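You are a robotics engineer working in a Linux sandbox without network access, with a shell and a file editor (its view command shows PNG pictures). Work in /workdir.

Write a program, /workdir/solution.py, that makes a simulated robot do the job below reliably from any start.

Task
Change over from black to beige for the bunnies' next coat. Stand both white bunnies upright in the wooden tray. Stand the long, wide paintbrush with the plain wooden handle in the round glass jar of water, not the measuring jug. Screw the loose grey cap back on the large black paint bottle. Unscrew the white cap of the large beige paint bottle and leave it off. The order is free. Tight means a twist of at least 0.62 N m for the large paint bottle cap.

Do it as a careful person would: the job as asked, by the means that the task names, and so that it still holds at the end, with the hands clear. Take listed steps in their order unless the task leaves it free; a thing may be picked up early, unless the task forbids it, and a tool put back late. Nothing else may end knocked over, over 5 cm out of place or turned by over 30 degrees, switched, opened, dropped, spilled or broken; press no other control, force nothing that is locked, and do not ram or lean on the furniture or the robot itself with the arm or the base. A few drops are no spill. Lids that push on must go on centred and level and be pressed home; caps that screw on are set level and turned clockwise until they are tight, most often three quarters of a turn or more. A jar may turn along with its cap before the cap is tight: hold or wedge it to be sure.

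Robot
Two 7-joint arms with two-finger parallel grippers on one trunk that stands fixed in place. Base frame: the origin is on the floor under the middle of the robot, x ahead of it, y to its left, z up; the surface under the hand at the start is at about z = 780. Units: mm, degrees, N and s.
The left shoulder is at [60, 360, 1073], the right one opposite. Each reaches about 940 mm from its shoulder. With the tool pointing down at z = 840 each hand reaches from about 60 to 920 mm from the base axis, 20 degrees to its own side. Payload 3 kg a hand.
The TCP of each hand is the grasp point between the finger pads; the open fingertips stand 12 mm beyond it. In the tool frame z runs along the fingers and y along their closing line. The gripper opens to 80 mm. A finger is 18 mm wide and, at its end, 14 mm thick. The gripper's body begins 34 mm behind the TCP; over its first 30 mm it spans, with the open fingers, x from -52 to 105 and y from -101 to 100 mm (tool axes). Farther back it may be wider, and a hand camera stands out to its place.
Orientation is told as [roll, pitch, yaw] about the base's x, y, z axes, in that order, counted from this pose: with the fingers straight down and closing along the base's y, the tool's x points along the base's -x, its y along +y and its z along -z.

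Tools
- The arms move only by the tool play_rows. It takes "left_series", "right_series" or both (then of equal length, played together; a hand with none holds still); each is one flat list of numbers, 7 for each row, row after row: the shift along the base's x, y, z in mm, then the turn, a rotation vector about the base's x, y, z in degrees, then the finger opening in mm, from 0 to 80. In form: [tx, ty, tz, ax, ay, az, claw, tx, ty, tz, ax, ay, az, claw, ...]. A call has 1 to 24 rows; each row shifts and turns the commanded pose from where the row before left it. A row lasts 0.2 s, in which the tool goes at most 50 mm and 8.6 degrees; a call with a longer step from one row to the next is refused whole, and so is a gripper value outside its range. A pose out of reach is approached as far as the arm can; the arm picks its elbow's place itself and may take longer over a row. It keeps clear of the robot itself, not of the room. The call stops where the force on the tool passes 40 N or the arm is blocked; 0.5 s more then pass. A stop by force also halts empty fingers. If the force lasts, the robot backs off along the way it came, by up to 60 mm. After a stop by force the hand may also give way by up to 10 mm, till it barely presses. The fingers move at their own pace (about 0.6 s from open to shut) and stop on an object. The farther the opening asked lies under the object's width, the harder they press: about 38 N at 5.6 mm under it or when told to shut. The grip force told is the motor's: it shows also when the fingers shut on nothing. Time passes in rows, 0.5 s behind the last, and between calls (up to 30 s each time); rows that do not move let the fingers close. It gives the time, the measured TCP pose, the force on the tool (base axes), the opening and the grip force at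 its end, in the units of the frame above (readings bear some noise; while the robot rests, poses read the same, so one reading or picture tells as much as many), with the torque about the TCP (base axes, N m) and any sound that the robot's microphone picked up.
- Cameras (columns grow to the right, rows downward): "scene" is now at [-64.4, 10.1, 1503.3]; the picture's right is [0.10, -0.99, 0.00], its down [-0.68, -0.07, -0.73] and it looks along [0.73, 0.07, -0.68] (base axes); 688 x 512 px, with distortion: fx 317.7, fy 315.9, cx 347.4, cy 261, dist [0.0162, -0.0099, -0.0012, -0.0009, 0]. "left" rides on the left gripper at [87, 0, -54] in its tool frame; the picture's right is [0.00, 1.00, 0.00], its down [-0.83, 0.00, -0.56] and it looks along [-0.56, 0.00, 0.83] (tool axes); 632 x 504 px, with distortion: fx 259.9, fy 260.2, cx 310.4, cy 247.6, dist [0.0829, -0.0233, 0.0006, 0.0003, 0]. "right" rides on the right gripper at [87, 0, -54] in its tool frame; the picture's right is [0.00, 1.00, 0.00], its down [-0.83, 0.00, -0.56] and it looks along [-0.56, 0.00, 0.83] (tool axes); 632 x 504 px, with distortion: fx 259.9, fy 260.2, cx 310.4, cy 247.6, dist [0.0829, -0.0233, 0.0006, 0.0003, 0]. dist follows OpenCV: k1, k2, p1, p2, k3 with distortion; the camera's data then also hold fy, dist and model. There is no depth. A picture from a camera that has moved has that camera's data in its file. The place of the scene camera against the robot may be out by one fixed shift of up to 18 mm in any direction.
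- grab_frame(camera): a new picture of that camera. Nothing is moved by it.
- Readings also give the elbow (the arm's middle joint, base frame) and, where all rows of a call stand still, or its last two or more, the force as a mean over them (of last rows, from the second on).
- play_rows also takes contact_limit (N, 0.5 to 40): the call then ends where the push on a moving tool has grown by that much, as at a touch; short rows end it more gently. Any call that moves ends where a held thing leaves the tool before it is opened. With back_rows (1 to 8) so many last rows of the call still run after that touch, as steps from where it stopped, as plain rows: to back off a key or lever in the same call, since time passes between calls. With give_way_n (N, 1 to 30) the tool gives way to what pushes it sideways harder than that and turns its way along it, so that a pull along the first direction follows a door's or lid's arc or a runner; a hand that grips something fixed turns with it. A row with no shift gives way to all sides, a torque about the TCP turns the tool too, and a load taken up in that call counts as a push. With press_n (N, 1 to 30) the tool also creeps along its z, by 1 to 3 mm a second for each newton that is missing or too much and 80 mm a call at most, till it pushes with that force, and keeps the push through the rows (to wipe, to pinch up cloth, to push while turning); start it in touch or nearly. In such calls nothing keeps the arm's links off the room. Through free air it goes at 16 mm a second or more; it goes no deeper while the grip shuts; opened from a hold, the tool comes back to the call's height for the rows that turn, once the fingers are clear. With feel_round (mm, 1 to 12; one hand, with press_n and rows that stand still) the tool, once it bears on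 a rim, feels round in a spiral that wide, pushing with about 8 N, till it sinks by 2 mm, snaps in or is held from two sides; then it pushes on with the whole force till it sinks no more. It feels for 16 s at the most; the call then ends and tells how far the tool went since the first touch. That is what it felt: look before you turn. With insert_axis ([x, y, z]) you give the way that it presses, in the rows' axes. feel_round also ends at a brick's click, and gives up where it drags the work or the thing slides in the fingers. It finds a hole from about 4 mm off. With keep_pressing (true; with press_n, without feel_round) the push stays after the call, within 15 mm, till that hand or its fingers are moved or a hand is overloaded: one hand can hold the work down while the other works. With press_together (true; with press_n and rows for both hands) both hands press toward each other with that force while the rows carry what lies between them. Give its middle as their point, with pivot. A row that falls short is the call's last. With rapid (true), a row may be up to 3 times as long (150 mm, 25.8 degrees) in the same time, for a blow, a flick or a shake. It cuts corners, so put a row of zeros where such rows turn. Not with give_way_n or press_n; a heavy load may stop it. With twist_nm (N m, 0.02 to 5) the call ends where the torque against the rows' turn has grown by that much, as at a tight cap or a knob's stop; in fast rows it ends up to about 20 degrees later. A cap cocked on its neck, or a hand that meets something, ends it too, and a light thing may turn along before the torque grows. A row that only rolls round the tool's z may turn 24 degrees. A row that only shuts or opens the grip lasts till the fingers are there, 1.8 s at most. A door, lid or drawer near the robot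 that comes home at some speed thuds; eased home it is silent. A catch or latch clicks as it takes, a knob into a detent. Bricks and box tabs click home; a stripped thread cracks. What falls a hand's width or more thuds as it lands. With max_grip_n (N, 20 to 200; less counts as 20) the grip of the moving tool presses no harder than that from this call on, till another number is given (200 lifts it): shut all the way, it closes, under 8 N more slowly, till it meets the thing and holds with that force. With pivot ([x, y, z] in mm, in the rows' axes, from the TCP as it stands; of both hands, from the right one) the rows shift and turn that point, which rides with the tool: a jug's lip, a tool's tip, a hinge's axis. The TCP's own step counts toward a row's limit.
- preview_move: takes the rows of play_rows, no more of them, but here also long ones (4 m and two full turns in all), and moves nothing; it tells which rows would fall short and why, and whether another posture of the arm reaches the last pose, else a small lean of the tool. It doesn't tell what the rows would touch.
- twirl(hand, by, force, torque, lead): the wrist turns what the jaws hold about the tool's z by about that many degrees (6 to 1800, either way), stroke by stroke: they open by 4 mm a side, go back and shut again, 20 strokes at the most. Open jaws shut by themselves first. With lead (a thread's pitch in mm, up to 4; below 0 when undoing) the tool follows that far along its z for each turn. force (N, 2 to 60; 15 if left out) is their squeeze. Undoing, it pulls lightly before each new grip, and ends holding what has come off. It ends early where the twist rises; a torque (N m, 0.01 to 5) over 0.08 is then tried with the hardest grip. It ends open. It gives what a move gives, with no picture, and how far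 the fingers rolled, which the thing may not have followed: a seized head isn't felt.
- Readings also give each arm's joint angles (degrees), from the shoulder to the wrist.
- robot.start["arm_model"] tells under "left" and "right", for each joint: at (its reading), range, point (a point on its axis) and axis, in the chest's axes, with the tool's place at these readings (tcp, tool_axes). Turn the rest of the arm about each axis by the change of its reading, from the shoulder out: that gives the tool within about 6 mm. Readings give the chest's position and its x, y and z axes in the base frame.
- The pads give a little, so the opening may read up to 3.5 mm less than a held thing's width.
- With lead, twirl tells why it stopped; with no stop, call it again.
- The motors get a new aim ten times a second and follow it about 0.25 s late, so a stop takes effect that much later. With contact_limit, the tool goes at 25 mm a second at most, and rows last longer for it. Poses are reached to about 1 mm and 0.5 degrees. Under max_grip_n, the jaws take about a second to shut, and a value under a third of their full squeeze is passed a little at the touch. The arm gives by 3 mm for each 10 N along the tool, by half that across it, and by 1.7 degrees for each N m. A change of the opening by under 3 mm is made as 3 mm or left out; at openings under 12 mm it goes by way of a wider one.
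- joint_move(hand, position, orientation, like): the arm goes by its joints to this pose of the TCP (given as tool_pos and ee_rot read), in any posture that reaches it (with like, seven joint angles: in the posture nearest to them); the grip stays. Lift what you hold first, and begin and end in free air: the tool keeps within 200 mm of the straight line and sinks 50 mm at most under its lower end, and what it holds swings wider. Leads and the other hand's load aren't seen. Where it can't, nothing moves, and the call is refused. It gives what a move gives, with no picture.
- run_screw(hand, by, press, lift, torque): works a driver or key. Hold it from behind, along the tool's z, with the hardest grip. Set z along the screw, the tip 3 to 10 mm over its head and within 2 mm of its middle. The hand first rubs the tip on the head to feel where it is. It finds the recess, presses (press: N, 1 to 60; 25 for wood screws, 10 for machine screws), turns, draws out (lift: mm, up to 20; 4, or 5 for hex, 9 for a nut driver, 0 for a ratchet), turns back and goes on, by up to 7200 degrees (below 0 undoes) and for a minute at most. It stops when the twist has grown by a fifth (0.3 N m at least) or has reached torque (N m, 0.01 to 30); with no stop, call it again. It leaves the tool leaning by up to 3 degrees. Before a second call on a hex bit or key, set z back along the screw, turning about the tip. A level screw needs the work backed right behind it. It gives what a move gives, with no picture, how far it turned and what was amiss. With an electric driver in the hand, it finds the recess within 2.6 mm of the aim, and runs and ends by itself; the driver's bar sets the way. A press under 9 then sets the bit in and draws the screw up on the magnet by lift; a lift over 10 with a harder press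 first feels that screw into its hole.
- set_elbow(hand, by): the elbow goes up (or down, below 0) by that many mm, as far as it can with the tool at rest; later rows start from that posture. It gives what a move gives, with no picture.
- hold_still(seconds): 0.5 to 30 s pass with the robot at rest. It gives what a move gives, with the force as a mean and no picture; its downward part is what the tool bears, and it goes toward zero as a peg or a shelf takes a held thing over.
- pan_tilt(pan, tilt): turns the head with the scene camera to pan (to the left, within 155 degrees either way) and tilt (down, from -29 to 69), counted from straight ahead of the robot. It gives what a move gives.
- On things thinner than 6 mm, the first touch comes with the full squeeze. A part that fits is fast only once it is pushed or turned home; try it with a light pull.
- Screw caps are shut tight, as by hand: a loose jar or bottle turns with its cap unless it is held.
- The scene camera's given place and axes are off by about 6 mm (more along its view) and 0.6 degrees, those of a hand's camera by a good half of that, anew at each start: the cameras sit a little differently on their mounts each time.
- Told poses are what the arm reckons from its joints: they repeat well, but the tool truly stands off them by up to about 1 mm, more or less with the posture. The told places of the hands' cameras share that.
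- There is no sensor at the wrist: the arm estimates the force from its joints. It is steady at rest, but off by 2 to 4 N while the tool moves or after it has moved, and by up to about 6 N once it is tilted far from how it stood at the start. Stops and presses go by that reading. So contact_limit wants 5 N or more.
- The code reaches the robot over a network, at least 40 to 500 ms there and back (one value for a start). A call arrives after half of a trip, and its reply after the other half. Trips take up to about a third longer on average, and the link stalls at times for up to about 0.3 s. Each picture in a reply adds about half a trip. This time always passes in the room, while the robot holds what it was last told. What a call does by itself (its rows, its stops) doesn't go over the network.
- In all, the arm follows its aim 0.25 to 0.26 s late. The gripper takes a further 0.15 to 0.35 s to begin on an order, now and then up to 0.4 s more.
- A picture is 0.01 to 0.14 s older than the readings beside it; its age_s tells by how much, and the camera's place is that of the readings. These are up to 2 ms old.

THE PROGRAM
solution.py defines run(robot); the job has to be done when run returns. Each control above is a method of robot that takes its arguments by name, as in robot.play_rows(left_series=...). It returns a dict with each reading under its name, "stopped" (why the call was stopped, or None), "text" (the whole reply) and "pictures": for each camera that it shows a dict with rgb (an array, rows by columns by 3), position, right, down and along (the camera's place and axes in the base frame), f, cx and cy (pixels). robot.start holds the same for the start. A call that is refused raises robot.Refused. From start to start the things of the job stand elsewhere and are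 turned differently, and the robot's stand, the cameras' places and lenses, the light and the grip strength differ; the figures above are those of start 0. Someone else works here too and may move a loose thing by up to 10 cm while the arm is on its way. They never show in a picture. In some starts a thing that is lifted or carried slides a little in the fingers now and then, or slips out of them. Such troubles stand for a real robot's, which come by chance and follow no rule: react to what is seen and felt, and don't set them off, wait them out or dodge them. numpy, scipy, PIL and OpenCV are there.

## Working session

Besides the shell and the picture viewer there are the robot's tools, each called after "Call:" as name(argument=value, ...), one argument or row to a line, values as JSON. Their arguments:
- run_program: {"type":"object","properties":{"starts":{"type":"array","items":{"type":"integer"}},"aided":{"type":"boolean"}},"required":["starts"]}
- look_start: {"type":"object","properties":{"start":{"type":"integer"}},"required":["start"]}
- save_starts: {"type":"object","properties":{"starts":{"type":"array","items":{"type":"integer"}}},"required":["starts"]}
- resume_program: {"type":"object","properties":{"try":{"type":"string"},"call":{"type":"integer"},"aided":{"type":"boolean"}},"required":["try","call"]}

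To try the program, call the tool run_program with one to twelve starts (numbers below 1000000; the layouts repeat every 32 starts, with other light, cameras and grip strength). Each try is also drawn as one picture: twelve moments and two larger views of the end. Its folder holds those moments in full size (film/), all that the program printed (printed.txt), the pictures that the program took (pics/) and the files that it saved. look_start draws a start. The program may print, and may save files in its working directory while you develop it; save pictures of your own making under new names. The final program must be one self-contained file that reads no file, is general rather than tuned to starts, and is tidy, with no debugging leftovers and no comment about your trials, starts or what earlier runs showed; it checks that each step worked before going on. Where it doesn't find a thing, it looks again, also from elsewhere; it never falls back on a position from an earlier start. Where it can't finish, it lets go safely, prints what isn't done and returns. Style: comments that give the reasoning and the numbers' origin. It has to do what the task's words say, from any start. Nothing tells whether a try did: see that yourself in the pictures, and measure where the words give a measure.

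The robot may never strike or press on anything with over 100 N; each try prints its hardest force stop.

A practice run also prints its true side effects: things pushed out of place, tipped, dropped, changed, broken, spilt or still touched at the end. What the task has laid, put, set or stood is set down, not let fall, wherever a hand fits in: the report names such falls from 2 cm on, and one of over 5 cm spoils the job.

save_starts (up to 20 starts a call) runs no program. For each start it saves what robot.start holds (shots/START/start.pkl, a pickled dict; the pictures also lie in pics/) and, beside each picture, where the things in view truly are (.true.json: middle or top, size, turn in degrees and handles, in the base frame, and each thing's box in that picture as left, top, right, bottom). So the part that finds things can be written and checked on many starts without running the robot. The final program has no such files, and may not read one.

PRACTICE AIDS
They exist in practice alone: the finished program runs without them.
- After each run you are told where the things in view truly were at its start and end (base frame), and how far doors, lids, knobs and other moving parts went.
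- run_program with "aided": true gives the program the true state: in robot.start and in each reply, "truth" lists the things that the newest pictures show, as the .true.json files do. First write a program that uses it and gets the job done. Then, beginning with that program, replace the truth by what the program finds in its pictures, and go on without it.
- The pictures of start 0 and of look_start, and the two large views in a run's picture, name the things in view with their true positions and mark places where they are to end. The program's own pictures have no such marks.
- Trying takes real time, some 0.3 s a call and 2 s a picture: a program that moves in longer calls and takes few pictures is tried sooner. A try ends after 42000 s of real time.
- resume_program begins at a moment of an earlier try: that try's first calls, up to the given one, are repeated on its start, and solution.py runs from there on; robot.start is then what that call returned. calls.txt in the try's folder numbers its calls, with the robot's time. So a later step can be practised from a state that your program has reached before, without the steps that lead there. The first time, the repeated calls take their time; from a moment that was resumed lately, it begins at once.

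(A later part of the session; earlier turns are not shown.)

```bash
cd /workdir && ls && cat mk.sh && wc -l src/*.py && cat dev/tail.py
```

```text
__pycache__
dev
mk.sh
mont.py
pics
runs
shots
solution.py
src
start0
summ.py
v
#!/bin/sh
cd /workdir; if [ "$1" = final ]; then cat src/p[0-9].py > solution.py; else cat src/p[0-9].py dev/tail.py > solution.py; fi; python -m py_compile solution.py && wc -l solution.py
   94 src/p0.py
  162 src/p1.py
  422 src/p2.py
  215 src/p3.py
  244 src/p4.py
  520 src/p5.py
 1657 total


# ---- dev logging
import pickle, time, traceback
_MAXT,_MAXS=5,1500
_L=open('log.txt','w');_meta=[];_T={};_now=[0];_seen=set()
def _log(*a): print('%6.1f'%_now[0],*a,file=_L,flush=True)
def _f(a,n=1): return ' '.join(('%.'+str(n)+'f')%v for v in np.ravel(a))
_NAMES={id(v):k for k,v in list(globals().items()) if isinstance(v,Shape)}
_NAMES.update({id(c):n for n,l in(('GREY_CAP',GREY_CAPS),('WHITE_CAP',WHITE_CAPS)) for c in l})
_TN={'BUNNY':'bunny figurine','TRAY':'wooden tray','BRUSH':'wide flat paintbrush','JAR':'rinse jar','GREY_CAP':'large paint bottle cap','WHITE_CAP':'large paint bottle cap','WET_BRUSH':'rinse jar'}
def _s(x):
    n=_NAMES[id(x.shape)];out='%s(%s y%.0f r%d c%.2f e%.2f)'%(n,_f(x.spot,0),x.yaw,x.rest,x.colour,x.edges)
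    c=apply(x.pose,[0,0,29.5 if x.shape is BUNNY else 0]);ts=_T.get(_TN.get(n,'large paint bottle'),[])
    if ts:
        t=min(ts,key=lambda t:np.linalg.norm((c-t['centre'])[:2]));out+=' err %s'%_f((c-t['centre'])[:2])
    return out
def _truth(r):
    new={}
    for t in r.get('truth') or []:
        if 'centre' in t and t['name'] in (*_TN.values(),'large paint bottle'): new.setdefault(t['name'],[]).append(t)
    for n,ts in new.items():
        for t in ts:
            k=(n,*np.round(np.array(t['centre'])/4),round(t['tilt']/6))
            if not any(o['name']==n and np.linalg.norm(np.subtract(o['centre'],t['centre']))<2.5 and abs(o['tilt']-t['tilt'])<4 and abs((o['yaw']-t['yaw']+180)%360-180)<6 for o in _T.get(n,[])):
                _log('      TRUE',n,_f(t['centre'],0),'yaw',t['yaw'],'tilt',t['tilt'])
        _T[n]=ts+[o for o in _T.get(n,[]) if all(np.linalg.norm(np.subtract(o['centre'],t['centre']))>8 for t in ts)][:4]
def _wrap(cls,name,after):
    old=getattr(cls,name) if cls else globals()[name]
    def new(*a,**k):
        r=old(*a,**k);after(r,*a,**k);return r
    setattr(cls,name,new) if cls else globals().__setitem__(name,new)
_play=Arm.play
def _p(self,rows,**k):
    if _now[0]>_MAXS: raise _Cap()
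    try: return _play(self,rows,**k)
    finally:
        r=self.readings;_now[0]=r['time'];_truth(r);t=r['text']
        if self.load:
            L=self.load;n=_NAMES[id(L.shape)];P=self.pose@L.pose;c=apply(P,[0,0,{'BUNNY':29.5,'BRUSH':5}.get(n,12)]);ts=[x for x in r.get('truth') or [] if x['name']==_TN[n] and 'centre' in x]
            if ts:
                x=min(ts,key=lambda x:np.linalg.norm(c-x['centre']));d=np.r_[(x['centre']-c)@self.pose[:3,:3],x['tilt']-np.degrees(np.arccos(min(1,P[2,2])))]
                if np.abs(d-getattr(L,'dev',0)).max()>4 and np.abs(d[:3]).max()<70: L.dev=d;_log('  SLID',n,_f(d,0),'opening',self.read('opening'),'of',L.width)
        if r['stopped'] or 'leant' in t or 'hardest' in t: _log('   stop',self.name,_f(self.coordinates(self.pose)),'|',' '.join(t.split('head pan')[1].split('\n')[1:])[:260])
Arm.play=_p
def _snap(self):
    r=self.robot.grab_frame(camera=self.name);p=r['pictures'][self.name];_truth(r)
    v=View(p,self.pose,float(self.read('opening')),self.mount,self.load.hulls if self.load else ())
    q={k:x for k,x in p.items() if k!='rgb'};q.update(truth=r.get('truth'),cam=self.name,tag=traceback.extract_stack()[-2].name,tool=v.tool,opening=v.opening,load=v.load,time=_now[0]);_meta.append(q);pickle.dump(_meta,open('meta.pkl','wb'));v.n=len(_meta)-1
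    return v
Arm.snap=_snap
_wrap(Job,'find',lambda r,s,n,v,*a:_log('  find',n,'v%d+%d'%(v[0].n,len(v)),*[_s(x) for x in r[:2]]))
_wrap(Job,'inspect',lambda r,s,n,*a:_log('inspect',n,_s(r)))
_wrap(Job,'still_there',lambda r,s,n,a:_log('still',n,r))
_wrap(Job,'brush_stands',lambda r,s:_log('wet',r,_s(s.things['wet brush'])))
_wrap(Job,'take_hold',lambda r,s,n,*a:_log('held',_s(s.things[n]),r[1],'q',_f(s.holder.read('joint angles'),0),'ik',_f(s.holder.postures(s.holder.pose[None])[0],0)))
_wrap(Job,'lower',lambda r,s,a,t,w:_log('lowered',_f((a.pose-t)[:3,3])))
_wrap(Job,'travel_alone',lambda r,s,a,g:_log('  at',a.name,_f(a.coordinates(g),0),'q',_f(a.read('joint angles'),0)))
_wrap(Arm,'grip',lambda r,s,o:o==0 and _log('  grip',s.name,r,'F',s.read('grip_force'),'T',s.read('torque')[2]))
_wrap(Arm,'twist',lambda r,s,d,n,**k:_log('  twist',d,'%.1f'%r[0],'T',s.read('torque')[2],'other',s.readings[('left' if s.side<0 else 'right')+'_torque'][2],'F',_f(s.read('ft_force')),'z',s.pose[2,3]))
_wrap(None,'best_transfer',lambda r,*a:_log('grasp %.0f'%r[0],r[1] and (r[1].name,_f(r[2].pose[:3,3],0),'cost %.0f'%r[2].cost)))
_print=print
class _Cap(BaseException): pass
_nt=[0]
def _init(self,*a):
    Exception.__init__(self,*a);_log('TROUBLE',*a);_nt[0]+=1
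    if _nt[0]>=_MAXT: raise _Cap()
Trouble.__init__=_init
_run=run
def run(robot):
    _truth(robot.start);t0=time.process_time()
    try: _run(robot)
    except _Cap: print('DEV CAP')
    finally: print('time %.0f cpu %.0f pictures %d'%(_now[0],time.process_time()-t0,len(_meta)))
```

```bash
cd /workdir && cat src/p0.py src/p1.py
```

```text
"""Change the paint over from black to beige.

Both bunnies go into the tray, the grey cap is screwed onto the black bottle, the
white cap comes off the beige bottle and the wide brush is stood in the water jar.

Things are found with the hand cameras by matching simple models of their colours
and outlines. Every grasp is chosen from a family of grasps by how much room it
leaves round the hand and how far the joints stay from their limits. A step that
goes wrong raises Trouble; the hands then let go, the bench is surveyed again and
the step is begun anew.

Units are mm, degrees and N. A pose is a 4 x 4 matrix in the base frame.
"""
from collections import namedtuple
from contextlib import suppress
from functools import cached_property
from itertools import product

import cv2
import numpy as np
from scipy import ndimage
from scipy.optimize import minimize
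from scipy.spatial.transform import Rotation

TABLE = 780.0                       # height of the bench top
OPEN = 80.0                         # widest opening of the fingers
DOWN = np.diag([-1.0, 1.0, -1.0])   # tool axes with the fingers straight down
UP = np.array([0.0, 0.0, 1.0])


class Trouble(Exception):
    """A step did not go as planned."""


# ------------------------------------------------------------------ geometry

def turn(x=0.0, y=0.0, z=0.0):
    """Rotation matrix of a rotation vector in degrees."""
    return Rotation.from_rotvec([x, y, z], degrees=True).as_matrix()


def turn_between(a, b):
    """Rotation vector in degrees that takes the axes of pose a to those of b."""
    return Rotation.from_matrix(b[:3, :3] @ a[:3, :3].T).as_rotvec(degrees=True)


def pose(place=(0, 0, 0), axes=np.eye(3)):
    matrix = np.eye(4)
    matrix[:3, :3], matrix[:3, 3] = axes, place
    return matrix


def raised(start, by):
    return pose(by * UP) @ start


def upright_tool(xy, z, yaw):
    return pose([xy[0], xy[1], z], turn(z=yaw) @ DOWN)


def apply(matrix, points):
    return np.asarray(points) @ matrix[:3, :3].T + matrix[:3, 3]


def unit(vectors):
    vectors = np.asarray(vectors, float)
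    return vectors / np.maximum(np.linalg.norm(vectors, axis=-1, keepdims=True), 1e-9)


def heading(degrees):
    """Level unit vector(s) with that azimuth."""
    angle = np.radians(degrees)
    return np.stack([np.cos(angle), np.sin(angle), 0 * angle], -1)


def azimuth(vector):
    return np.degrees(np.arctan2(vector[1], vector[0]))


def apart(a, b):
    """Level distance between two poses."""
    return np.linalg.norm(a[:2, 3] - b[:2, 3])


def lean_of(axis):
    """Rotation vector of the shortest turn that takes the vertical to this axis."""
    return unit(np.cross(UP, axis)) * np.degrees(np.arccos(np.clip(axis[2], -1, 1)))


def grid(*axes):
    """All combinations of the given coordinates, one point a row."""
    return np.stack(np.meshgrid(*axes, indexing="ij"), -1).reshape(-1, len(axes))


# ------------------------------------------------------------------- pictures

# A hand camera's nominal pose in the tool frame (columns: right, down, along).
MOUNT = pose([87, 0, -54], np.array([[0, -0.827, -0.562], [1, 0, 0], [0, -0.562, 0.827]]))

# Sharp edges of the dark pad at +y with the fingers open, in the tool frame, as
# measured in hand pictures. Each runs with the dark side to its right.
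PAD_EDGES = [((9, 40.5, 9.3), (9, 48, 9.3)), ((9, 49, 8), (9, 49, -4.5)),
             ((6, 48.4, -5), (-8, 48.4, -5)), ((-9, 47.5, -4.8), (-9, 41.5, -4.8)),
             ((-9, 40.6, -3.5), (-9, 40.3, -0.5)), ((-8, 39.9, 9.8), (-4, 39.8, 10.2))]


# Tints (see View.tints) of the materials, and how far light and shade move them.
TINTS = {
    "plaster": ((-0.20, 0.015, -0.050), (0.30, 0.022, 0.022)),
    "grey": ((-0.22, -0.070, 0.050), (0.25, 0.028, 0.024)),
    "white": ((-0.10, 0.000, -0.010), (0.25, 0.030, 0.030)),
    "shade": ((-0.50, 0.000, -0.010), (0.20, 0.030, 0.030)),
    "water": ((-0.30, -0.050, 0.015), (0.25, 0.022, 0.035)),
    "pine": ((-0.15, 0.070, -0.170), (0.30, 0.040, 0.060)),
    "bamboo": ((-0.50, 0.165, -0.330), (0.40, 0.060, 0.130)),
    "beige": ((-0.80, 0.200, -0.360), (0.45, 0.080, 0.170)),
    "brown": ((-2.30, 0.420, -0.900), (0.70, 0.200, 0.400)),
    "teal": ((-1.20, -0.800, -0.080), (0.50, 0.350, 0.120)),
    "black": ((-2.90, 0.000, 0.000), (0.80, 0.400, 0.400)),
}


def sample(image, pixels):
    """Bilinear look-up of an image at an array (rows, columns, 2) of pixel places."""
    return np.concatenate([cv2.remap(image, pixels[i:i + 30000], None, cv2.INTER_LINEAR)
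                           for i in range(0, len(pixels), 30000)])      # remap's size limit


class View:
    """A hand camera's picture, freed of lens distortion, and the pose it was taken from."""

    def __init__(self, picture, tool, opening, mount=MOUNT, load=()):
        self.lens = np.array([[picture["f"], 0, picture["cx"]],
                              [0, picture.get("fy", picture["f"]), picture["cy"]], [0, 0, 1]])
        self.size = picture["rgb"].shape[1::-1]
        maps = cv2.initUndistortRectifyMap(self.lens, np.array(picture.get("dist", [0.0] * 5)),
                                           None, self.lens, self.size, cv2.CV_32FC1)
        self.rgb = cv2.remap(np.ascontiguousarray(picture["rgb"]), *maps, cv2.INTER_CUBIC)
        self.inside = cv2.remap(np.ones(self.size[::-1], np.uint8), *maps, cv2.INTER_NEAREST)
        self.tool, self.opening, self.mount, self.load = tool, opening, mount, load
        self.maps = {}

    @property
    def eye(self):
        return apply(self.tool, self.mount[:3, 3])

    def pixels(self, points, shifts=np.zeros((1, 3))):
        """Pixel places (shift, point, 2) of points of the base frame, moved by each shift."""
        matrix = self.lens @ (self.tool @ self.mount)[:3, :3].T
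        rays = (((points - self.eye) @ matrix.T).astype(np.float32)
                + (shifts @ matrix.T).astype(np.float32)[:, None])
        return np.clip(rays[..., :2] / np.maximum(rays[..., 2:], 1e-3), -9999, 9999)

    @cached_property
    def clear(self):
        """1 where the picture shows the room, 0 where it shows the hand or its load."""
        mask, gap = self.inside.copy(), self.opening / 2
        parts = [grid([-19, 19], [-60, 60], [-33, -50]), grid([12, 19], [-104, 104], [-33, -36])]
        for side in (1, -1):
            tip = grid([-9, 9], side * np.array([gap, gap + 14]), [-6, 10])
            root = grid([-11, 11], side * np.array([gap + 4, gap + 27]), [-34])
            parts += [tip, np.vstack([tip[::2], root])]
        for corners in [*parts, *self.load]:
            outline = cv2.convexHull(self.pixels(apply(self.tool, corners))[0].astype(np.int32))
            cv2.fillConvexPoly(mask, outline, 0)
        return cv2.erode(mask, np.ones((9, 9), np.uint8)).astype(np.float32)

    @cached_property
    def tints(self):
        """Log brightness, redness and blueness, all nought for the bare bench."""
        logs = np.log(cv2.GaussianBlur(self.rgb + np.float32(8), (0, 0), 1.0))
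        mixing, ceiling = np.float32([[1 / 3, 1, 0], [1 / 3, -1, -1], [1 / 3, 0, 1]]), np.log(258)

        def bench_tint(shown):
            """The bench is the bulk of what is light and nearly grey, whatever the colour cast."""
            pale = np.vstack([shown[np.abs(shown[:, 0] - shown[:, 2]) < 0.3], [ceiling] * 3]) @ mixing
            return np.median(pale[pale[:, 0] >= np.percentile(pale[:, 0], 40)], 0)

        # An overexposed channel does not count for the cast, and is taken to be the brightest.
        shown = logs[::4, ::4][self.clear[::4, ::4] > 0]
        _, red, blue = bench_tint(shown[shown.max(1) < ceiling])
        even = logs - np.float32(np.array([red, 0, blue]) - (red + blue) / 3 + bench_tint(shown)[0])
        return np.where(logs < ceiling, even, even.max(2, keepdims=True)) @ mixing

    def like(self, material):
        """How much each pixel looks like the material, and self.clear, both from 0 to 255."""
        if material not in self.maps:
            middle, spread = np.float32(TINTS[material])
            match = np.exp(-0.5 * (((self.tints - middle) / spread) ** 2).sum(2))
            self.maps[material] = np.uint8(255.5 * np.dstack([match * self.clear, self.clear]))
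        return self.maps[material]

    @cached_property
    def bare(self):
        """1 in the wide, smooth, bench-coloured parts of the picture."""
        light, red, blue = cv2.GaussianBlur(self.tints, (0, 0), 1.2).transpose(2, 0, 1)
        slope = np.hypot(cv2.Sobel(light, -1, 1, 0), cv2.Sobel(light, -1, 0, 1)) / 8
        plain = (light > -0.7) & (np.hypot(red, blue) < 0.035) & (slope < 0.018) & (self.clear > 0)
        _, labels, stats, _ = cv2.connectedComponentsWithStats(np.uint8(plain), connectivity=4)
        return np.uint8(plain & (stats[labels, cv2.CC_STAT_AREA] > 15000))

    def edges(self, hue):
        """Edge strength times (cos, sin) of twice the edge normal's angle, and self.clear.

        Twice the angle makes light-to-dark and dark-to-light alike. Strength is
        taken against the surroundings, so that the faint rim of a white thing
        counts nearly as much as print on a label. Steps from yellow to blue, which
        shadows do not make, count hue times over.
        """
        if hue not in self.maps:
            logs = np.log(self.rgb + np.float32(40))
            image = np.dstack([cv2.GaussianBlur(logs, (0, 0), 0.9),
                               cv2.GaussianBlur(logs @ np.float32([0.5, 0.5, -1]) * hue, (0, 0), 1.5)])
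            dx, dy = (cv2.Sobel(image, -1, *order) for order in ((1, 0), (0, 1)))
            cos, sin = (dx * dx - dy * dy).sum(2), (2 * dx * dy).sum(2)
            strength = np.sqrt(np.hypot(cos, sin)) + 1e-6
            grain = np.median(strength[self.clear > 0])
            weight = self.clear / strength / (cv2.GaussianBlur(strength, (0, 0), 3) + 2.5 * grain)
            self.maps[hue] = np.dstack([cos * weight, sin * weight, self.clear])
        return self.maps[hue]


def calibrate_mount(views):
    """Find where a hand camera really sits from where it shows the open finger pads."""
    steps = np.linspace(0, 1, 6)[:, None]
    points = np.vstack([np.array(a) + steps * np.subtract(b, a) for a, b in PAD_EDGES])
    ahead = points + np.repeat([unit(np.subtract(b, a)) for a, b in PAD_EDGES], len(steps), 0)
    both = np.vstack([points, points * [1, -1, 1], ahead, ahead * [1, -1, 1]])
    count = 2 * len(points)
    # The median over several pictures blurs the background away and keeps the pads.
    grey = np.median([view.rgb.mean(2) for view in views], 0).astype(np.float32)
    lens = views[0].lens

    def mount_of(change):
        return pose(MOUNT[:3, 3] + change[:3], turn(*change[3:]) @ MOUNT[:3, :3])

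    def cost(change, image):
        rays = apply(np.linalg.inv(mount_of(change)), both) @ lens.T
        at = rays[:, :2] / rays[:, 2:]
        normal = unit(at[count:] - at[:count])[:, ::-1] * [1, -1]
        normal[count // 2:] *= -1
        light, dark = ndimage.map_coordinates(
            image, np.moveaxis([at[:count] + normal, at[:count] - normal], 2, 0)[::-1], order=1)
        # The mounts scatter by some 2.5 mm and 0.35 degrees.
        prior = np.sum((change / np.repeat([2.5, 0.35], 3)) ** 2)
        return -np.mean(np.tanh((light - dark) / 60)) + 0.0005 * prior

    steps = np.arange(-8, 8.1, 1.6)
    coarse = cv2.GaussianBlur(grey, (0, 0), 2.5)
    change = min((np.r_[shift, 0, 0, 0] for shift in grid(steps, steps, steps)),
                 key=lambda c: cost(c, coarse))
    for image in (coarse, cv2.GaussianBlur(grey, (0, 0), 1.0)):
        change = minimize(cost, change, (image,), "BFGS", options={"eps": 0.01}).x
    return mount_of(change)
```

```bash
cd /workdir && cat src/p2.py
```

```text
# --------------------------------------------------------------------- shapes
# Sizes were measured in rectified close views. A shape's origin is under its middle.

def ring(radius, z, count=12):
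    return radius * heading(np.arange(count) * 360 / count) + z * UP


def strokes(corners, pitch=4.0):
    """Points along a polyline, and the step from each to the next."""
    points, steps = [], []
    for a, b in zip(np.array(corners, float), np.array(corners[1:], float)):
        count = int(np.ceil(np.linalg.norm(b - a) / pitch))
        points.append(a + (np.arange(count)[:, None] + 0.5) / count * (b - a))
        steps.append(np.tile((b - a) / count, (count, 1)))
    return np.vstack(points), np.vstack(steps)


class Shape:
    """What a kind of thing looks like and how much room it takes.

    probes: (material, points, bulge, weight). The material shows (or, with a weight
        below nought, does not show) that far from the points towards the camera.
    balls: rows of x, y, z, radius that together fill the thing's top side.
    """
    rests = [np.eye(4)]     # the ways it can lie on the bench
    sought = [0]            # those of them that the probes are meant for
    yaws = [0]              # the turns about the vertical that look different
    spins = [0]             # turns about its own z that make no difference to a grasp
    pitch = 5               # grid pitch of the search by colour
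    turned_probes = False   # whether the search by colour has to try the yaws too
    reach = 14              # how far from a spot of the right colour the outline may lie
    hue = 0                 # see View.edges
    play = 3.5              # how far two sightings of it may differ if it has not moved

    def __init__(self, probes, balls, least):
        self.probes, self.balls, self.least = probes, np.array(balls, float), least

    def outline(self, eye):
        """Points on the edges that show from the eye, and a step along the edge at each."""
        raise NotImplementedError


class Round(Shape):
    """A thing with a vertical axis: whole rings, rings whose near half shows, and a wall."""
    reach = 32      # there are no yaws to try, so a wide search is cheap

    def __init__(self, whole, near, wall, probes, least):
        self.whole, self.near, self.wall = whole, near, wall
        radius, _, top = wall
        level = max(top, *(z for _, z in whole)) - 11
        middles = np.vstack([ring(radius - 11, level), ring(radius / 4, level, 3)])
        super().__init__(probes, np.insert(middles, 3, 11, axis=1), least)

    def rings(self, eye):
        return self.whole, self.near

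    def outline(self, eye):
        whole, near = self.rings(eye)
        lines = [strokes(r * heading(np.linspace(0, 360, 37)) + z * UP, 99) for r, z in whole]
        radius, foot, top = self.wall
        reach = np.linalg.norm(eye[:2])
        if reach > radius + 5:
            half = np.degrees(np.arccos(radius / reach))
            rim = heading(azimuth(eye) + np.linspace(-half, half, 15))
            lines += [strokes(r * rim + z * UP, 99) for r, z in near]
            lines += [strokes([radius * u + foot * UP, radius * u + top * UP]) for u in rim[[0, -1]]]
        return [np.vstack(part) for part in zip(*lines)]


class Cap(Round):
    """A loose cap as it looks upright (rest 0), on its side (1) or upside down (2)."""

    def __init__(self, outside, inside, rest):
        top = ring(7, 51, 6) if rest else ring(13, 24, 8)
        if rest == 2:
            probes = [(inside, ring(11, 24, 6), 0, 0.4), (inside, ring(32, 24), 0, -1),
                      (outside, ring(23, 24), 0, 0.7 if outside == "grey" else 0.15)]
        elif outside == "grey":
            probes = [(outside, top, 0, 1), (outside, ring(42, 24), 0, -0.7)]
        else:       # white differs from the bench only by the shade at its foot, so edges count more
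            probes = [(outside, top, 0, 0.3), ("shade", ring(27 - 10 * rest, 0), 0, 0.3)]
        super().__init__([(24.5, 22)], [(26.5, 0)], (26, 2, 21), probes,
                         least=(0.4, 0.55) if outside == "grey" else (0.25, 0.66))
        self.rests, self.sought = [self.tipped(angle) for angle in (0, 90, 180)], [rest]
        if rest == 1:
            self.yaws, self.reach = np.arange(0, 360, 12), 20
        else:
            self.spins = range(0, 360, 4)   # between the jar and a bottle few of these are free

    @staticmethod
    def tipped(angle):
        """Its pose on the bench when it is tipped by an angle."""
        height = np.abs(heading(angle)) @ [12, 26, 0]
        return pose(height * UP, turn(y=angle)) @ pose(-12 * UP)

    def rings(self, eye):
        if eye[2] < 0:
            return self.near + [(20, 0)], self.whole
        return (self.whole, self.near) if eye[2] > 24 else ([], self.whole + self.near)


class Tray(Shape):
    FLOOR = 5
    yaws, pitch, turned_probes = np.arange(0, 180, 6), 10, True
    play = 10       # its rim is rounded and so has no sharp outline

    def __init__(self):
        self.rim = self.frame(145, 70, 20, 6)
        super().__init__(
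            [("bamboo", self.frame(130, 55, 10, 40)[0], 0, 1),
             ("bamboo", self.frame(158, 83, 15, 40)[0], 0, -1)],
            [(*point, 6) for point in self.frame(145, 70, 16, 5)[0]]
            + [(x, 0, self.FLOOR - 70, 70) for x in range(-80, 81, 20)], least=(0.35, 0.5))

    @staticmethod
    def frame(x, y, z, pitch):
        return strokes([(x, y, z), (-x, y, z), (-x, -y, z), (x, -y, z), (x, y, z)], pitch)

    def outline(self, eye):
        return self.rim


class Brush(Shape):
    """x runs towards the bristles: pale handle to 70, ferrule to 107, pale bristles."""
    TIP, AXIS = 130, 5.5
    yaws, pitch, turned_probes = np.arange(0, 360, 3), 4, True
    play = 12       # along its length there is little to go by

    def __init__(self, placing=np.eye(4), least=(0.6, 0.45)):
        line, steps = strokes([(-128, 0, 3), (self.TIP, 0, 7)], 5)
        self.radii = np.interp(line[:, 0], [-128, -60, 20, 100, 130], [2.5, 4.8, 6.5, 6.5, 7])
        self.line, self.steps, self.placing = apply(placing, line), steps @ placing[:3, :3].T, placing
        probes = [("pine", grid([-110, -90, -45, -25, -5, 15, 55], [0], [self.AXIS]), 0.75),
                  ("pine", grid([114, 123], [0], [self.AXIS]), 0.25),
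                  ("pine", grid([-145, 82, 97, 145], [0], [self.AXIS]), -0.8),
                  ("white", grid([-70, 0, 70], [-20, 20], [0]), 0.4),
                  ("pine", grid([-70, 0, 70], [-20, 20], [0]), -0.7)]
        super().__init__([(material, apply(placing, at), 0, weight) for material, at, weight in probes],
                         np.c_[self.line, self.radii], least)

    @classmethod
    def standing(cls, tip, slope):
        """Its pose with the tip at a place and the handle rising at that slope."""
        return pose(tip, turn(y=slope)) @ pose([-cls.TIP, 0, -cls.AXIS])

    def outline(self, eye):
        aside = unit(np.cross(self.steps, eye - self.line)) * self.radii[:, None]
        lines = [(self.line + aside, self.steps), (self.line - aside, self.steps)]
        lines += [strokes(apply(self.placing, [(x, -7, 8), (x, 7, 8)]), 3) for x in (71, 107, self.TIP)]
        return [np.vstack(part) for part in zip(*lines)]


class Bunny(Shape):
    """A bunny as ellipsoids; x runs from its nose to its tail."""
    PARTS = np.array([  # middle, half axes, rotation vector
        [5.8, 0, 11.2, 20.4, 17.3, 17.2, 0, -10, 0],        # body
        [-12.7, 0, 31.3, 14.9, 13.6, 11.6, 0, -20, 0],      # head
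        [-1.1, -3.5, 47.3, 6.4, 3.7, 12.7, -3, 1, 4],       # upright ear
        [3.2, 4.1, 41.8, 6, 3.9, 10, -10, 31, -15],         # bent ear
        [7.6, 0.3, 45.2, 5.9, 8.9, 3.8, -11, 28, 26],
        [-9.4, 12.2, 4.9, 10.1, 4.8, 5.6, 0, -8, -5],       # feet
        [-9.4, -12.2, 4.9, 10.1, 4.8, 5.6, 0, -8, 5],
        [24.4, 0, 14.8, 4.9, 5.6, 4.8, 0, 0, 0]])           # tail
    # The directions that point down where that model lies stably: on its base, on
    # either side and on its face.
    DOWNS = [(0, 0, -1), (0.1, 0.97, 0.21), (0.1, -0.96, 0.26), (-0.95, 0, -0.31)]
    sought, yaws, reach = range(len(DOWNS)), np.arange(0, 360, 15), 20
    hue = 10        # plaster is as light as the bench, but a little yellower

    def __init__(self):
        self.middles = self.PARTS[:, :3]
        self.forms = np.array([turn(*part[6:]) * part[3:6] for part in self.PARTS])
        self.inverses = np.linalg.inv(self.forms)
        self.rests = [np.eye(4)]
        for down in unit(self.DOWNS[1:]):
            axes = turn(*lean_of(-down)).T
            depth = np.max(self.middles @ down + np.linalg.norm(down @ self.forms, axis=1))
            self.rests.append(pose([*-(axes @ [0, 0, 25])[:2], depth], axes))
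        super().__init__(
            [("plaster", ring(7, 20, 5), 0, 1), ("plaster", ring(52, 10), 0, -1),
             ("teal", grid([0], [0], range(40, 80, 5)), 18, -2)],     # the band on a white bottle
            np.c_[self.middles, self.PARTS[:, 3:6].max(1)], least=(0.15, 0.42))

    def outline(self, eye):
        # In the space where an ellipsoid is the unit ball its outline is a great circle.
        sight = unit(np.einsum("kij,kj->ki", self.inverses, eye - self.middles))
        a = unit(np.cross(sight, [0.3, 0.5, 0.1]))
        b = np.cross(sight, a)
        part = np.repeat(np.arange(len(a)), np.round(self.PARTS[:, 3:6].sum(1) * 0.7).astype(int))
        pitch = 2 * np.pi / np.bincount(part)[part, None]
        angle = np.cumsum(pitch, 0)
        cos, sin, forms = np.cos(angle), np.sin(angle), self.forms[part]
        points = self.middles[part] + np.einsum("nij,nj->ni", forms, cos * a[part] + sin * b[part])
        steps = pitch * np.einsum("nij,nj->ni", forms, cos * b[part] - sin * a[part])
        local = np.einsum("kij,nkj->nki", self.inverses, points[:, None] - self.middles)
        nearest = local + np.maximum(0, -(local * sight).sum(2))[..., None] * sight
        shows = (np.linalg.norm(nearest, axis=2).min(1) > 0.999) & (points[:, 2] > 0)
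        return points[shows], steps[shows]


def bottle_shape(paint, cap=None):
    """A large bottle: the paint's colour on the label, a teal band above it, a mouth or a cap."""
    other, mouth = ("beige", "black") if paint == "black" else ("black", "brown")
    label = grid([0], [0], [40, 60, 80])
    probes = [(paint, label, 25, 0.4), (other, label, 25, -0.4), (paint, ring(50, 50), 0, -0.5),
              ("teal", grid([0], [0], [104, 114]), 25, 0.4),
              (cap or mouth, ring(9, 150 if cap else 143, 6), 0, 0.4)]
    return Round(whole=[(24, 150)] if cap else [(17.5, 143)], near=[(25.5, 99), (25.5, 119)],
                 wall=(25.5, 10, 147 if cap else 122), probes=probes, least=(0.25, 0.6))


BUNNY, TRAY, BRUSH = Bunny(), Tray(), Brush()
WET_BRUSH = Brush(Brush.standing([33, 0, 8], 56), least=(0.25, 0.6))    # as it rests in the jar
GREY_CAPS = [Cap("grey", "black", rest) for rest in range(3)]
WHITE_CAPS = [Cap("white", "brown", rest) for rest in range(3)]
BLACK_OPEN, BLACK_CAPPED = bottle_shape("black"), bottle_shape("black", "grey")
BEIGE_OPEN, BEIGE_CAPPED = bottle_shape("beige"), bottle_shape("beige", "white")
# The jar shows both sides of its lip, the water's edge and its foot.
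JAR = Round(whole=[(38, 96), (34, 93), (37.5, 44)], near=[(40.5, 4)], wall=(40.5, 10, 80),
            probes=[("water", ring(18, 44, 8), 0, 1), ("water", ring(60, 44), 0, -0.7)],
            least=(0.15, 0.6))


# ------------------------------------------------------------- finding things

def colour_scores(probes, views, place, shifts):
    """How well the colours fit a shape at the place, moved by each of the shifts."""
    score = np.zeros(len(shifts))
    for material, points, bulge, weight in probes:
        sums = np.zeros((len(shifts), 2))
        for view in views:
            towards = unit((view.eye - place[:3, 3] - shifts) * [1, 1, 0]) * bulge
            pixels = view.pixels(apply(place, points), shifts + towards)
            sums += sample(view.like(material), pixels).mean(1) / 255
        score += weight * sums[:, 0] / np.maximum(sums[:, 1], 0.6)
    return score


def edge_scores(shape, views, place, shifts):
    """Mean strength of the edges that run along a shape's outline, for each shift."""
    total, seen, most = np.zeros(len(shifts)), np.zeros(len(shifts)), 1e-9
    for view in views:
        points, steps = shape.outline(apply(np.linalg.inv(place), view.eye))
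        at, ahead = view.pixels(apply(place, np.vstack([points, points + steps / 4]))).reshape(2, -1, 2)
        shows = sample(view.clear, at[None])[0]
        if shows.mean() < 0.3:
            continue
        dx, dy = (ahead - at).T
        length = np.hypot(dx, dy) + 1e-6
        field = sample(view.edges(shape.hue), view.pixels(apply(place, points), shifts))
        total -= field[..., 0] @ ((dx * dx - dy * dy) / length) + field[..., 1] @ (2 * dx * dy / length)
        seen += field[..., 2] @ length
        most = max(most, 0.7 * length[shows > 0].mean() * len(length))
    return total / np.maximum(seen, most)


class Sighting:
    """A shape at a place: its spot on the bench, its yaw and the way that it lies."""

    def __init__(self, shape, spot, yaw=0.0, rest=0, colour=0.0, edges=0.0):
        self.shape, self.spot, self.yaw, self.rest = shape, np.array(spot, float), yaw, rest
        self.colour, self.edges = colour, edges

    @property
    def footing(self):
        return pose(self.spot, turn(z=self.yaw))

    @property
    def pose(self):
        return self.footing @ self.shape.rests[self.rest]

    @property
    def balls(self):
        return np.c_[apply(self.pose, self.shape.balls[:, :3]), self.shape.balls[:, 3]]

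    @property
    def score(self):
        return self.colour + self.edges

    @property
    def sure(self):
        return self.colour > self.shape.least[0] and self.edges > self.shape.least[1]

    def gap(self, other):
        return np.linalg.norm((self.spot - other.spot)[:2])


def best_near(guess, views, reach, pitch, yaws, rests):
    """The best match on a grid round a guess, over the given yaws and ways to lie."""
    steps = np.arange(-reach, reach + pitch / 2, pitch)
    shifts, shape, best, colours = grid(steps, steps, [0]), guess.shape, None, None
    for yaw, rest in product(yaws, rests):
        trial = Sighting(shape, guess.spot, yaw, rest)
        if colours is None or shape.turned_probes:
            colours = colour_scores(shape.probes, views, trial.footing, shifts)
        edges = edge_scores(shape, views, trial.pose, shifts)
        # Colour tells roughly where the thing is; the edges tell exactly.
        merit = edges + colours * (1 if shape.turned_probes else 0.3)
        i = merit.argmax()
        if best is None or merit[i] > best[0]:
            best = merit[i], Sighting(shape, guess.spot + shifts[i], yaw, rest, colours[i], edges[i])
    return best[1]


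def polish(guess, views, reach=4.0):
    """Close in on the best match near a guess, to a quarter of a millimetre."""
    yaws = guess.shape.yaws
    swing = (yaws[1] - yaws[0]) / 3 if len(yaws) > 1 else 0
    for reach, pitch in ((reach, 1), (1.5, 0.5), (0.5, 0.25)):
        turns = sorted({guess.yaw + swing * pitch * k for k in range(-2, 3)})
        guess = best_near(guess, views, reach, pitch, turns, [guess.rest])
    return guess


def search(shape, views, spots, floor, count=8):
    """Sightings of a shape, best first. Colour picks a few of the spots; edges judge them."""
    spots = np.c_[spots, floor(spots)]
    if shape.turned_probes:
        material, points = shape.probes[0][:2]
        middle = [(material, points.mean(0, keepdims=True) * UP, 0, 1)]
        spots = spots[colour_scores(middle, views, pose(), spots) > 0.25]
    if not len(spots):
        return []
    yaws = shape.yaws if shape.turned_probes else [0]
    scores = np.array([colour_scores(shape.probes, views, pose(axes=turn(z=yaw)), spots)
                       for yaw in yaws])
    found = []
    for _ in range(count):
        k, i = np.unravel_index(scores.argmax(), scores.shape)
        if scores[k, i] < 0.6 * shape.least[0]:
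            break
        scores[:, np.linalg.norm(spots - spots[i], axis=1) < 30] = 0
        turns = yaws[k] + (yaws[1] - yaws[0]) * np.linspace(-2, 2, 13) if len(yaws) > 1 else shape.yaws
        guess = Sighting(shape, spots[i])
        guesses = [best_near(guess, views, shape.reach, 2, turns, [rest]) for rest in shape.sought]
        best = max((polish(guess, views) for guess in guesses), key=lambda s: s.edges)
        scores[:, np.linalg.norm(spots - best.spot, axis=1) < 30] = 0
        if best.colour < shape.least[0] / 2:
            continue        # the outline has run off to something else
        if all(best.gap(other) > 30 or best.score > other.score for other in found):
            found = [other for other in found if best.gap(other) > 30] + [best]
    return sorted(found, key=lambda s: -s.score)


# ------------------------------------------------------------------ the bench

CELL, CORNER, CELLS = 3.0, np.array([100.0, -900.0]), (300, 630)    # the map's grid
CLUTTER_HEIGHT = 38     # that of the paint cups, which stand nearest to the work


def cell_of(points):
    """Map indices of points, as a pair of arrays."""
    index = np.round((np.asarray(points)[..., :2] - CORNER) / CELL).astype(int)
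    return tuple(np.moveaxis(np.clip(index, 0, np.subtract(CELLS, 1)), -1, 0))


def disc(radius):
    return cv2.getStructuringElement(cv2.MORPH_ELLIPSE, (2 * round(radius / CELL) + 1,) * 2)


def height_map(things):
    """Heights above the bench of things that are given as balls."""
    heights = np.zeros(CELLS, np.float32)
    balls = [ball for thing in things for ball in thing.balls]
    for x, y, z, radius in sorted(balls, key=lambda ball: ball[2] + ball[3]):
        row, column = np.round(([x, y] - CORNER) / CELL * 16).astype(int).tolist()
        cv2.circle(heights, (column, row), round(radius / CELL * 16), z + radius - TABLE, -1, shift=4)
    return heights


class Bench:
    """Where the bench top is and where it is bare, from views that look down on it."""

    def __init__(self, views):
        points = np.c_[CORNER + CELL * grid(*map(range, CELLS)), np.full(np.prod(CELLS), TABLE)]
        # One view of bare bench settles it: in the others something tall may be in the way.
        self.bare = np.max([sample(view.bare, view.pixels(points).reshape(*CELLS, 2))
                            for view in views], 0)
        closed = cv2.morphologyEx(cv2.erode(self.bare, disc(6)), cv2.MORPH_DILATE, disc(6))
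        _, labels, stats, _ = cv2.connectedComponentsWithStats(closed)
        largest = np.uint8(labels == 1 + stats[1:, cv2.CC_STAT_AREA].argmax())
        top = cv2.fillConvexPoly(0 * largest, cv2.convexHull(cv2.findNonZero(largest)), 1)
        self.inset = cv2.distanceTransform(top, cv2.DIST_L2, 5) * CELL      # from the edge
        self.front = CORNER[0] + CELL * top.any(1).argmax()
        self.clutter = np.zeros(CELLS, np.float32)

    def spots(self, pitch, around=None, reach=0):
        """Grid points on the bench, all of them or those near a place."""
        if around is None:
            spots = CORNER + grid(*(np.arange(0, CELL * n, pitch) for n in CELLS))
        else:
            steps = np.arange(-reach, reach + 1, pitch)
            spots = around[:2] + grid(steps, steps)
        return spots[self.inset[cell_of(spots)] > 12]

    def note_clutter(self, known):
        """Take what is neither bare, a known thing, nor a mere line for other things' places."""
        explained = cv2.dilate(np.uint8(height_map(known) > 0), disc(24))
        rest = np.uint8((self.bare == 0) & (self.inset > 0) & (explained == 0))
        self.clutter = np.float32(CLUTTER_HEIGHT) * cv2.dilate(cv2.erode(rest, disc(15)), disc(12))


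class Room:
    """Tells how far a hand stays from what stands on the bench."""
    GAPS = (3, 6, 9, 12, 18, 24)

    def __init__(self, heights):
        grown = [cv2.dilate(heights, disc(gap)) for gap in self.GAPS]
        # Fingertips have to go almost down to the bench or to the tray's floor.
        self.tops = [TABLE + high + np.where(high > Tray.FLOOR + 1, gap, 1)
                     for gap, high in zip(self.GAPS, grown)]

    def gaps_at(self, places):
        """The widest of GAPS, or nought, that each row of points of the base frame keeps."""
        cells = cell_of(places)
        return np.max([gap * (places[..., 2] >= top[cells]).all(1)
                       for gap, top in zip(self.GAPS, self.tops)], 0)

    def gaps(self, tools, points):
        """The same for points of the tool frame, at each tool pose."""
        return np.concatenate([self.gaps_at(points @ some[:, :3, :3].transpose(0, 2, 1) + some[:, None, :3, 3])
                               for some in np.array_split(tools, 1 + len(tools) // 400)])
```

```bash
cd /workdir && cat src/p3.py
```

```text
# ----------------------------------------------------------------------- arms

def block(*spans):
    """Points that fill a box, at most 14 mm apart."""
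    return grid(*(np.linspace(a, b, int(np.ceil(abs(b - a) / 14)) + 1) for a, b in spans))


def hand_points(opening):
    """Points that fill a hand, in its tool frame. Sizes are from pictures of the other hand."""
    parts = [block((-18, 18), (-104, 104), (-34, -62)),         # palm
             block((-25, 25), (-104, 104), (-76, -145))[::3],
             ring(31, -90),                                     # flange and wrist
             *(ring(45, z, 20) for z in range(-107, -260, -25)),
             block((-52, -30), (-15, 15), (-44, -80)),          # box on the back
             block((30, 97), (-12, 12), (-46, -80)),            # camera and its bracket
             block((108, 108), (-12, 12), (-63, -80))]
    for z, thickness in ((12, 14), (0, 15), (-12, 19), (-24, 24)):
        finger = block((-9, 9), (opening / 2, opening / 2 + thickness), (z, z))
        parts += [finger, finger * [1, -1, 1]]
    return np.vstack(parts)


class Chain:
    """An arm's kinematics, for many postures at once."""

    def __init__(self, model, chest):
        self.at, (self.low, self.high) = np.array(model["at"]), np.transpose(model["range"])
        self.low[2], self.high[2] = -60, 60     # keeps the elbow up and away from the other arm
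        self.points, self.axes = np.add(model["point"], chest), unit(model["axis"])
        self.tcp, self.tool_axes = np.add(model["tcp"], chest), np.transpose(model["tool_axes"])

    def forward(self, angles):
        """The TCP, the tool's axes, and each joint's place and axis."""
        turned, shift, points, axes = np.eye(3)[None], np.zeros((len(angles), 3)), [], []
        for point, axis, change in zip(self.points, self.axes, (angles - self.at).T):
            points.append(turned @ point + shift)
            turned = turned @ Rotation.from_rotvec(np.outer(change, axis), degrees=True).as_matrix()
            axes.append(turned @ axis)
            shift = points[-1] - turned @ point
        return turned @ self.tcp + shift, turned @ self.tool_axes, np.stack(points, 1), np.stack(axes, 1)

    def links(self, angles):
        """Points along the middle of the forearm and the wrist, for each posture."""
        tcp, _, joints, _ = self.forward(angles)
        return np.concatenate([np.linspace(joints[:, 3], joints[:, 5], 8, axis=1),
                               np.linspace(joints[:, 6], (joints[:, 6] + tcp) / 2, 2, axis=1)], 1)

    def solve(self, tools, angles):
        """Postures for the tool poses, and the degrees left to the nearest joint limit."""
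        middle, half = (self.high + self.low) / 2, (self.high - self.low) / 2
        for left in range(30, 0, -1):
            tcp, tool_axes, points, axes = self.forward(angles)
            twist = Rotation.from_matrix(tools[:, :3, :3] @ tool_axes.transpose(0, 2, 1))
            error = np.c_[(tools[:, :3, 3] - tcp) / 300, twist.as_rotvec()]     # 300 mm to a radian
            effects = np.concatenate([np.cross(axes, tcp[:, None] - points) / 300, axes], 2)
            jacobian = effects.transpose(0, 2, 1)
            # The spare joint is used to ease away from the limits, but not in the last steps.
            ease = -0.3 * ((angles - middle) / half)[..., None] ** 5 * (left > 6)
            step = (effects @ np.linalg.solve(jacobian @ effects + 1e-3 * np.eye(6),
                                              error[..., None] - jacobian @ ease) + ease)[..., 0]
            step /= np.maximum(1, np.abs(step).max(1, keepdims=True) / 0.4)
            angles = np.clip(angles + np.degrees(step), self.low, self.high)
        reached = np.linalg.norm(error, axis=1) < 0.01
        return angles, (half - np.abs(angles - middle)).min(1) * reached


class Load:
    """A thing in the fingers: its pose in the tool frame, and the tool pose it was taken at."""

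    def __init__(self, shape, place, tool, width, opening):
        self.shape, self.origin, self.width, self.opening = shape, tool, width, opening
        self.pose = np.linalg.inv(tool) @ place

    @property
    def hulls(self):
        """A cloud of points round each of its balls, in the tool frame."""
        ways = unit(grid(*[[-1, 0, 1]] * 3))
        return [apply(self.pose, ball[:3] + ball[3] * ways) for ball in self.shape.balls]


class Arm:
    """One arm. Every move is reckoned from the measured pose, so errors do not add up."""

    def __init__(self, robot, name):
        self.robot, self.name, self.readings = robot, name, robot.start
        self.side = 1 if name == "left" else -1
        self.chain = Chain(robot.start["arm_model"][name], robot.start["chest position"])
        self.shoulder = self.chain.points[0]
        self.parking = upright_tool([400, 500 * self.side], 1060, 0)
        self.mount, self.claw, self.load = MOUNT, OPEN, None
        self.failed = []        # tool poses that it did not get to

    def read(self, key):
        return np.array(self.readings[f"{self.name}_{key}"], float)

    @property
    def pose(self):
        axes = Rotation.from_euler("xyz", self.read("ee_rot"), degrees=True).as_matrix()
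        return pose(self.read("tool_pos"), axes @ DOWN)

    @property
    def points(self):
        """The hand and its load, in the tool frame."""
        return np.vstack([hand_points(self.read("opening")), *(self.load.hulls if self.load else [])])

    @property
    def balls(self):
        """The hand and the forearm as an obstacle to the other arm."""
        hand, links = apply(self.pose, self.points), self.chain.links(self.read("joint angles")[None])[0]
        return [(*point, 8) for point in hand] + [(*point, 60) for point in links[:-1]]

    def undersides(self, angles):
        """Points under the forearm for each posture. At the wrist it juts 130 mm inwards."""
        _, _, joints, axes = self.chain.forward(angles)
        wrist, inwards, back = joints[:, 5], -self.side * axes[:, 5], unit(joints[:, 3] - joints[:, 5])
        middles = np.stack([wrist + a * inwards + b * back
                            for a, b in ((0, 0), (45, 0), (85, 0), (70, 70), (30, 150), (0, 230))], 1)
        half_ball = np.vstack([ring(54, -15), ring(40, -40, 10), ring(15, -54, 4)])
        return (middles[:, :, None] + half_ball).reshape(len(angles), -1, 3)

    def coordinates(self, tool):
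        """Place, lean and yaw of a pose; the yaw is unwrapped to what the last joint allows."""
        lean = lean_of(-tool[:3, 2])
        yaw = azimuth(turn(*lean).T @ -tool[:3, 0])
        middle = azimuth(tool[:3, 3] - self.shoulder) - 45 * self.side      # of its travel
        return np.r_[tool[:3, 3], lean, middle + (yaw - middle + 180) % 360 - 180]

    def postures(self, tools):
        """Postures with the elbow up and their joint travel left, which is nought if out of reach."""
        seeds = []
        for tool in tools:
            way = azimuth(tool[:3, 3] - self.shoulder)
            seeds.append([-self.side * way, 20, 0, 110, 0, 80,
                          self.side * (self.coordinates(tool)[6] - way)])
        angles, margins = self.chain.solve(tools, np.array(seeds))
        # The last joint turns 164 degrees either way from -45; more would take a swung elbow.
        return angles, np.clip(164 - np.abs(np.array(seeds)[:, 6] + 45), 0, margins)

    def path(self, start, goal, step):
        """Poses from start to goal, at most step mm and 7 degrees apart (a row allows 8.6)."""
        a, b = self.coordinates(start), self.coordinates(goal)
        count = max(1, np.linalg.norm((b - a)[:3]) / step, np.linalg.norm((b - a)[3:]) / 7)
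        return np.array([pose(at[:3], turn(*at[3:6]) @ turn(z=at[6]) @ DOWN)
                         for at in np.linspace(a, b, int(np.ceil(count)) + 1)])

    def play(self, rows, **limits):
        """Play rows of shift and turn; returns why they were stopped, or None."""
        for first in range(0, len(rows), 24):
            series = [float(value) for row in rows[first:first + 24] for value in (*row, self.claw)]
            self.readings = self.robot.play_rows(**{f"{self.name}_series": series}, **limits)
            if self.readings["stopped"]:
                break
        opening = self.read("opening")
        if self.load and opening < 3:
            self.load = None
            raise Trouble(f"the load slipped out of the {self.name} hand")
        if self.load and opening < self.load.width - 5:
            self.load.width = opening
            raise Trouble(f"the load slid half out of the {self.name} hand")
        return self.readings["stopped"]

    def feel(self, goal, step, **limits):
        """Move towards a pose; returns why the move was stopped, or None."""
        path = self.path(self.pose, goal, step)
        rows = [[*(b - a)[:3, 3], *turn_between(a, b)] for a, b in zip(path, path[1:])]
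        return self.play(rows + [[0] * 6] * 2, **limits)       # two still rows to settle

    def move(self, goal, step=40, **limits):
        """Move to a pose through what ought to be free air."""
        stopped = self.feel(goal, step, **limits)
        if not stopped and np.linalg.norm((self.pose - goal)[:3, 3]) > 1.5:
            stopped = self.feel(goal, step, **limits)       # rows carry over an earlier push
        off = np.linalg.norm((self.pose - goal)[:3, 3]), np.linalg.norm(turn_between(self.pose, goal))
        if stopped or off[0] > 6 or off[1] > 4:
            self.failed.append(goal)
            raise Trouble(f"the {self.name} hand did not get to its goal: {stopped or 'it fell short'}")

    def grip(self, opening):
        """Open or shut the fingers; returns the opening that they get to."""
        self.claw, self.load = opening, None
        self.play([[0] * 6] * 4)
        return float(self.read("opening"))

    def twist(self, degrees, count, sink=0, **limits):
        """Sink, turn about the vertical, and return how far it went and why it was stopped."""
        before, rows = self.pose, np.zeros((count, 6))
        rows[0, 2], rows[:, 5] = -sink, degrees / count
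        stopped = self.play(rows, **limits)
        return turn_between(before, self.pose)[2], stopped

    def swing(self, goal, like):
        """Go to a pose by the joints, in the posture nearest to the given one."""
        angles = Rotation.from_matrix(goal[:3, :3] @ DOWN).as_euler("xyz", degrees=True)
        self.readings = self.robot.joint_move(hand=self.name, position=goal[:3, 3].tolist(),
                                              orientation=angles.tolist(), like=like.tolist())

    def straighten(self):
        """Bring the spare joint back, for under rows it drifts from move to move.

        In stages of 22 degrees the tool strays by no more than 5 mm meanwhile.
        """
        tool, now = self.pose, self.read("joint angles")
        best, margin = self.postures(tool[None])
        off = np.abs(best - now).max()
        if off > 15 and margin[0]:
            with suppress(self.robot.Refused):      # the arm then goes on as it is
                for like in np.linspace(now, best[0], int(np.ceil(off / 22)) + 1)[1:]:
                    self.swing(tool, like)

    def snap(self):
        picture = self.robot.grab_frame(camera=self.name)["pictures"][self.name]
        return View(picture, self.pose, float(self.read("opening")), self.mount,
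                    self.load.hulls if self.load else ())
```

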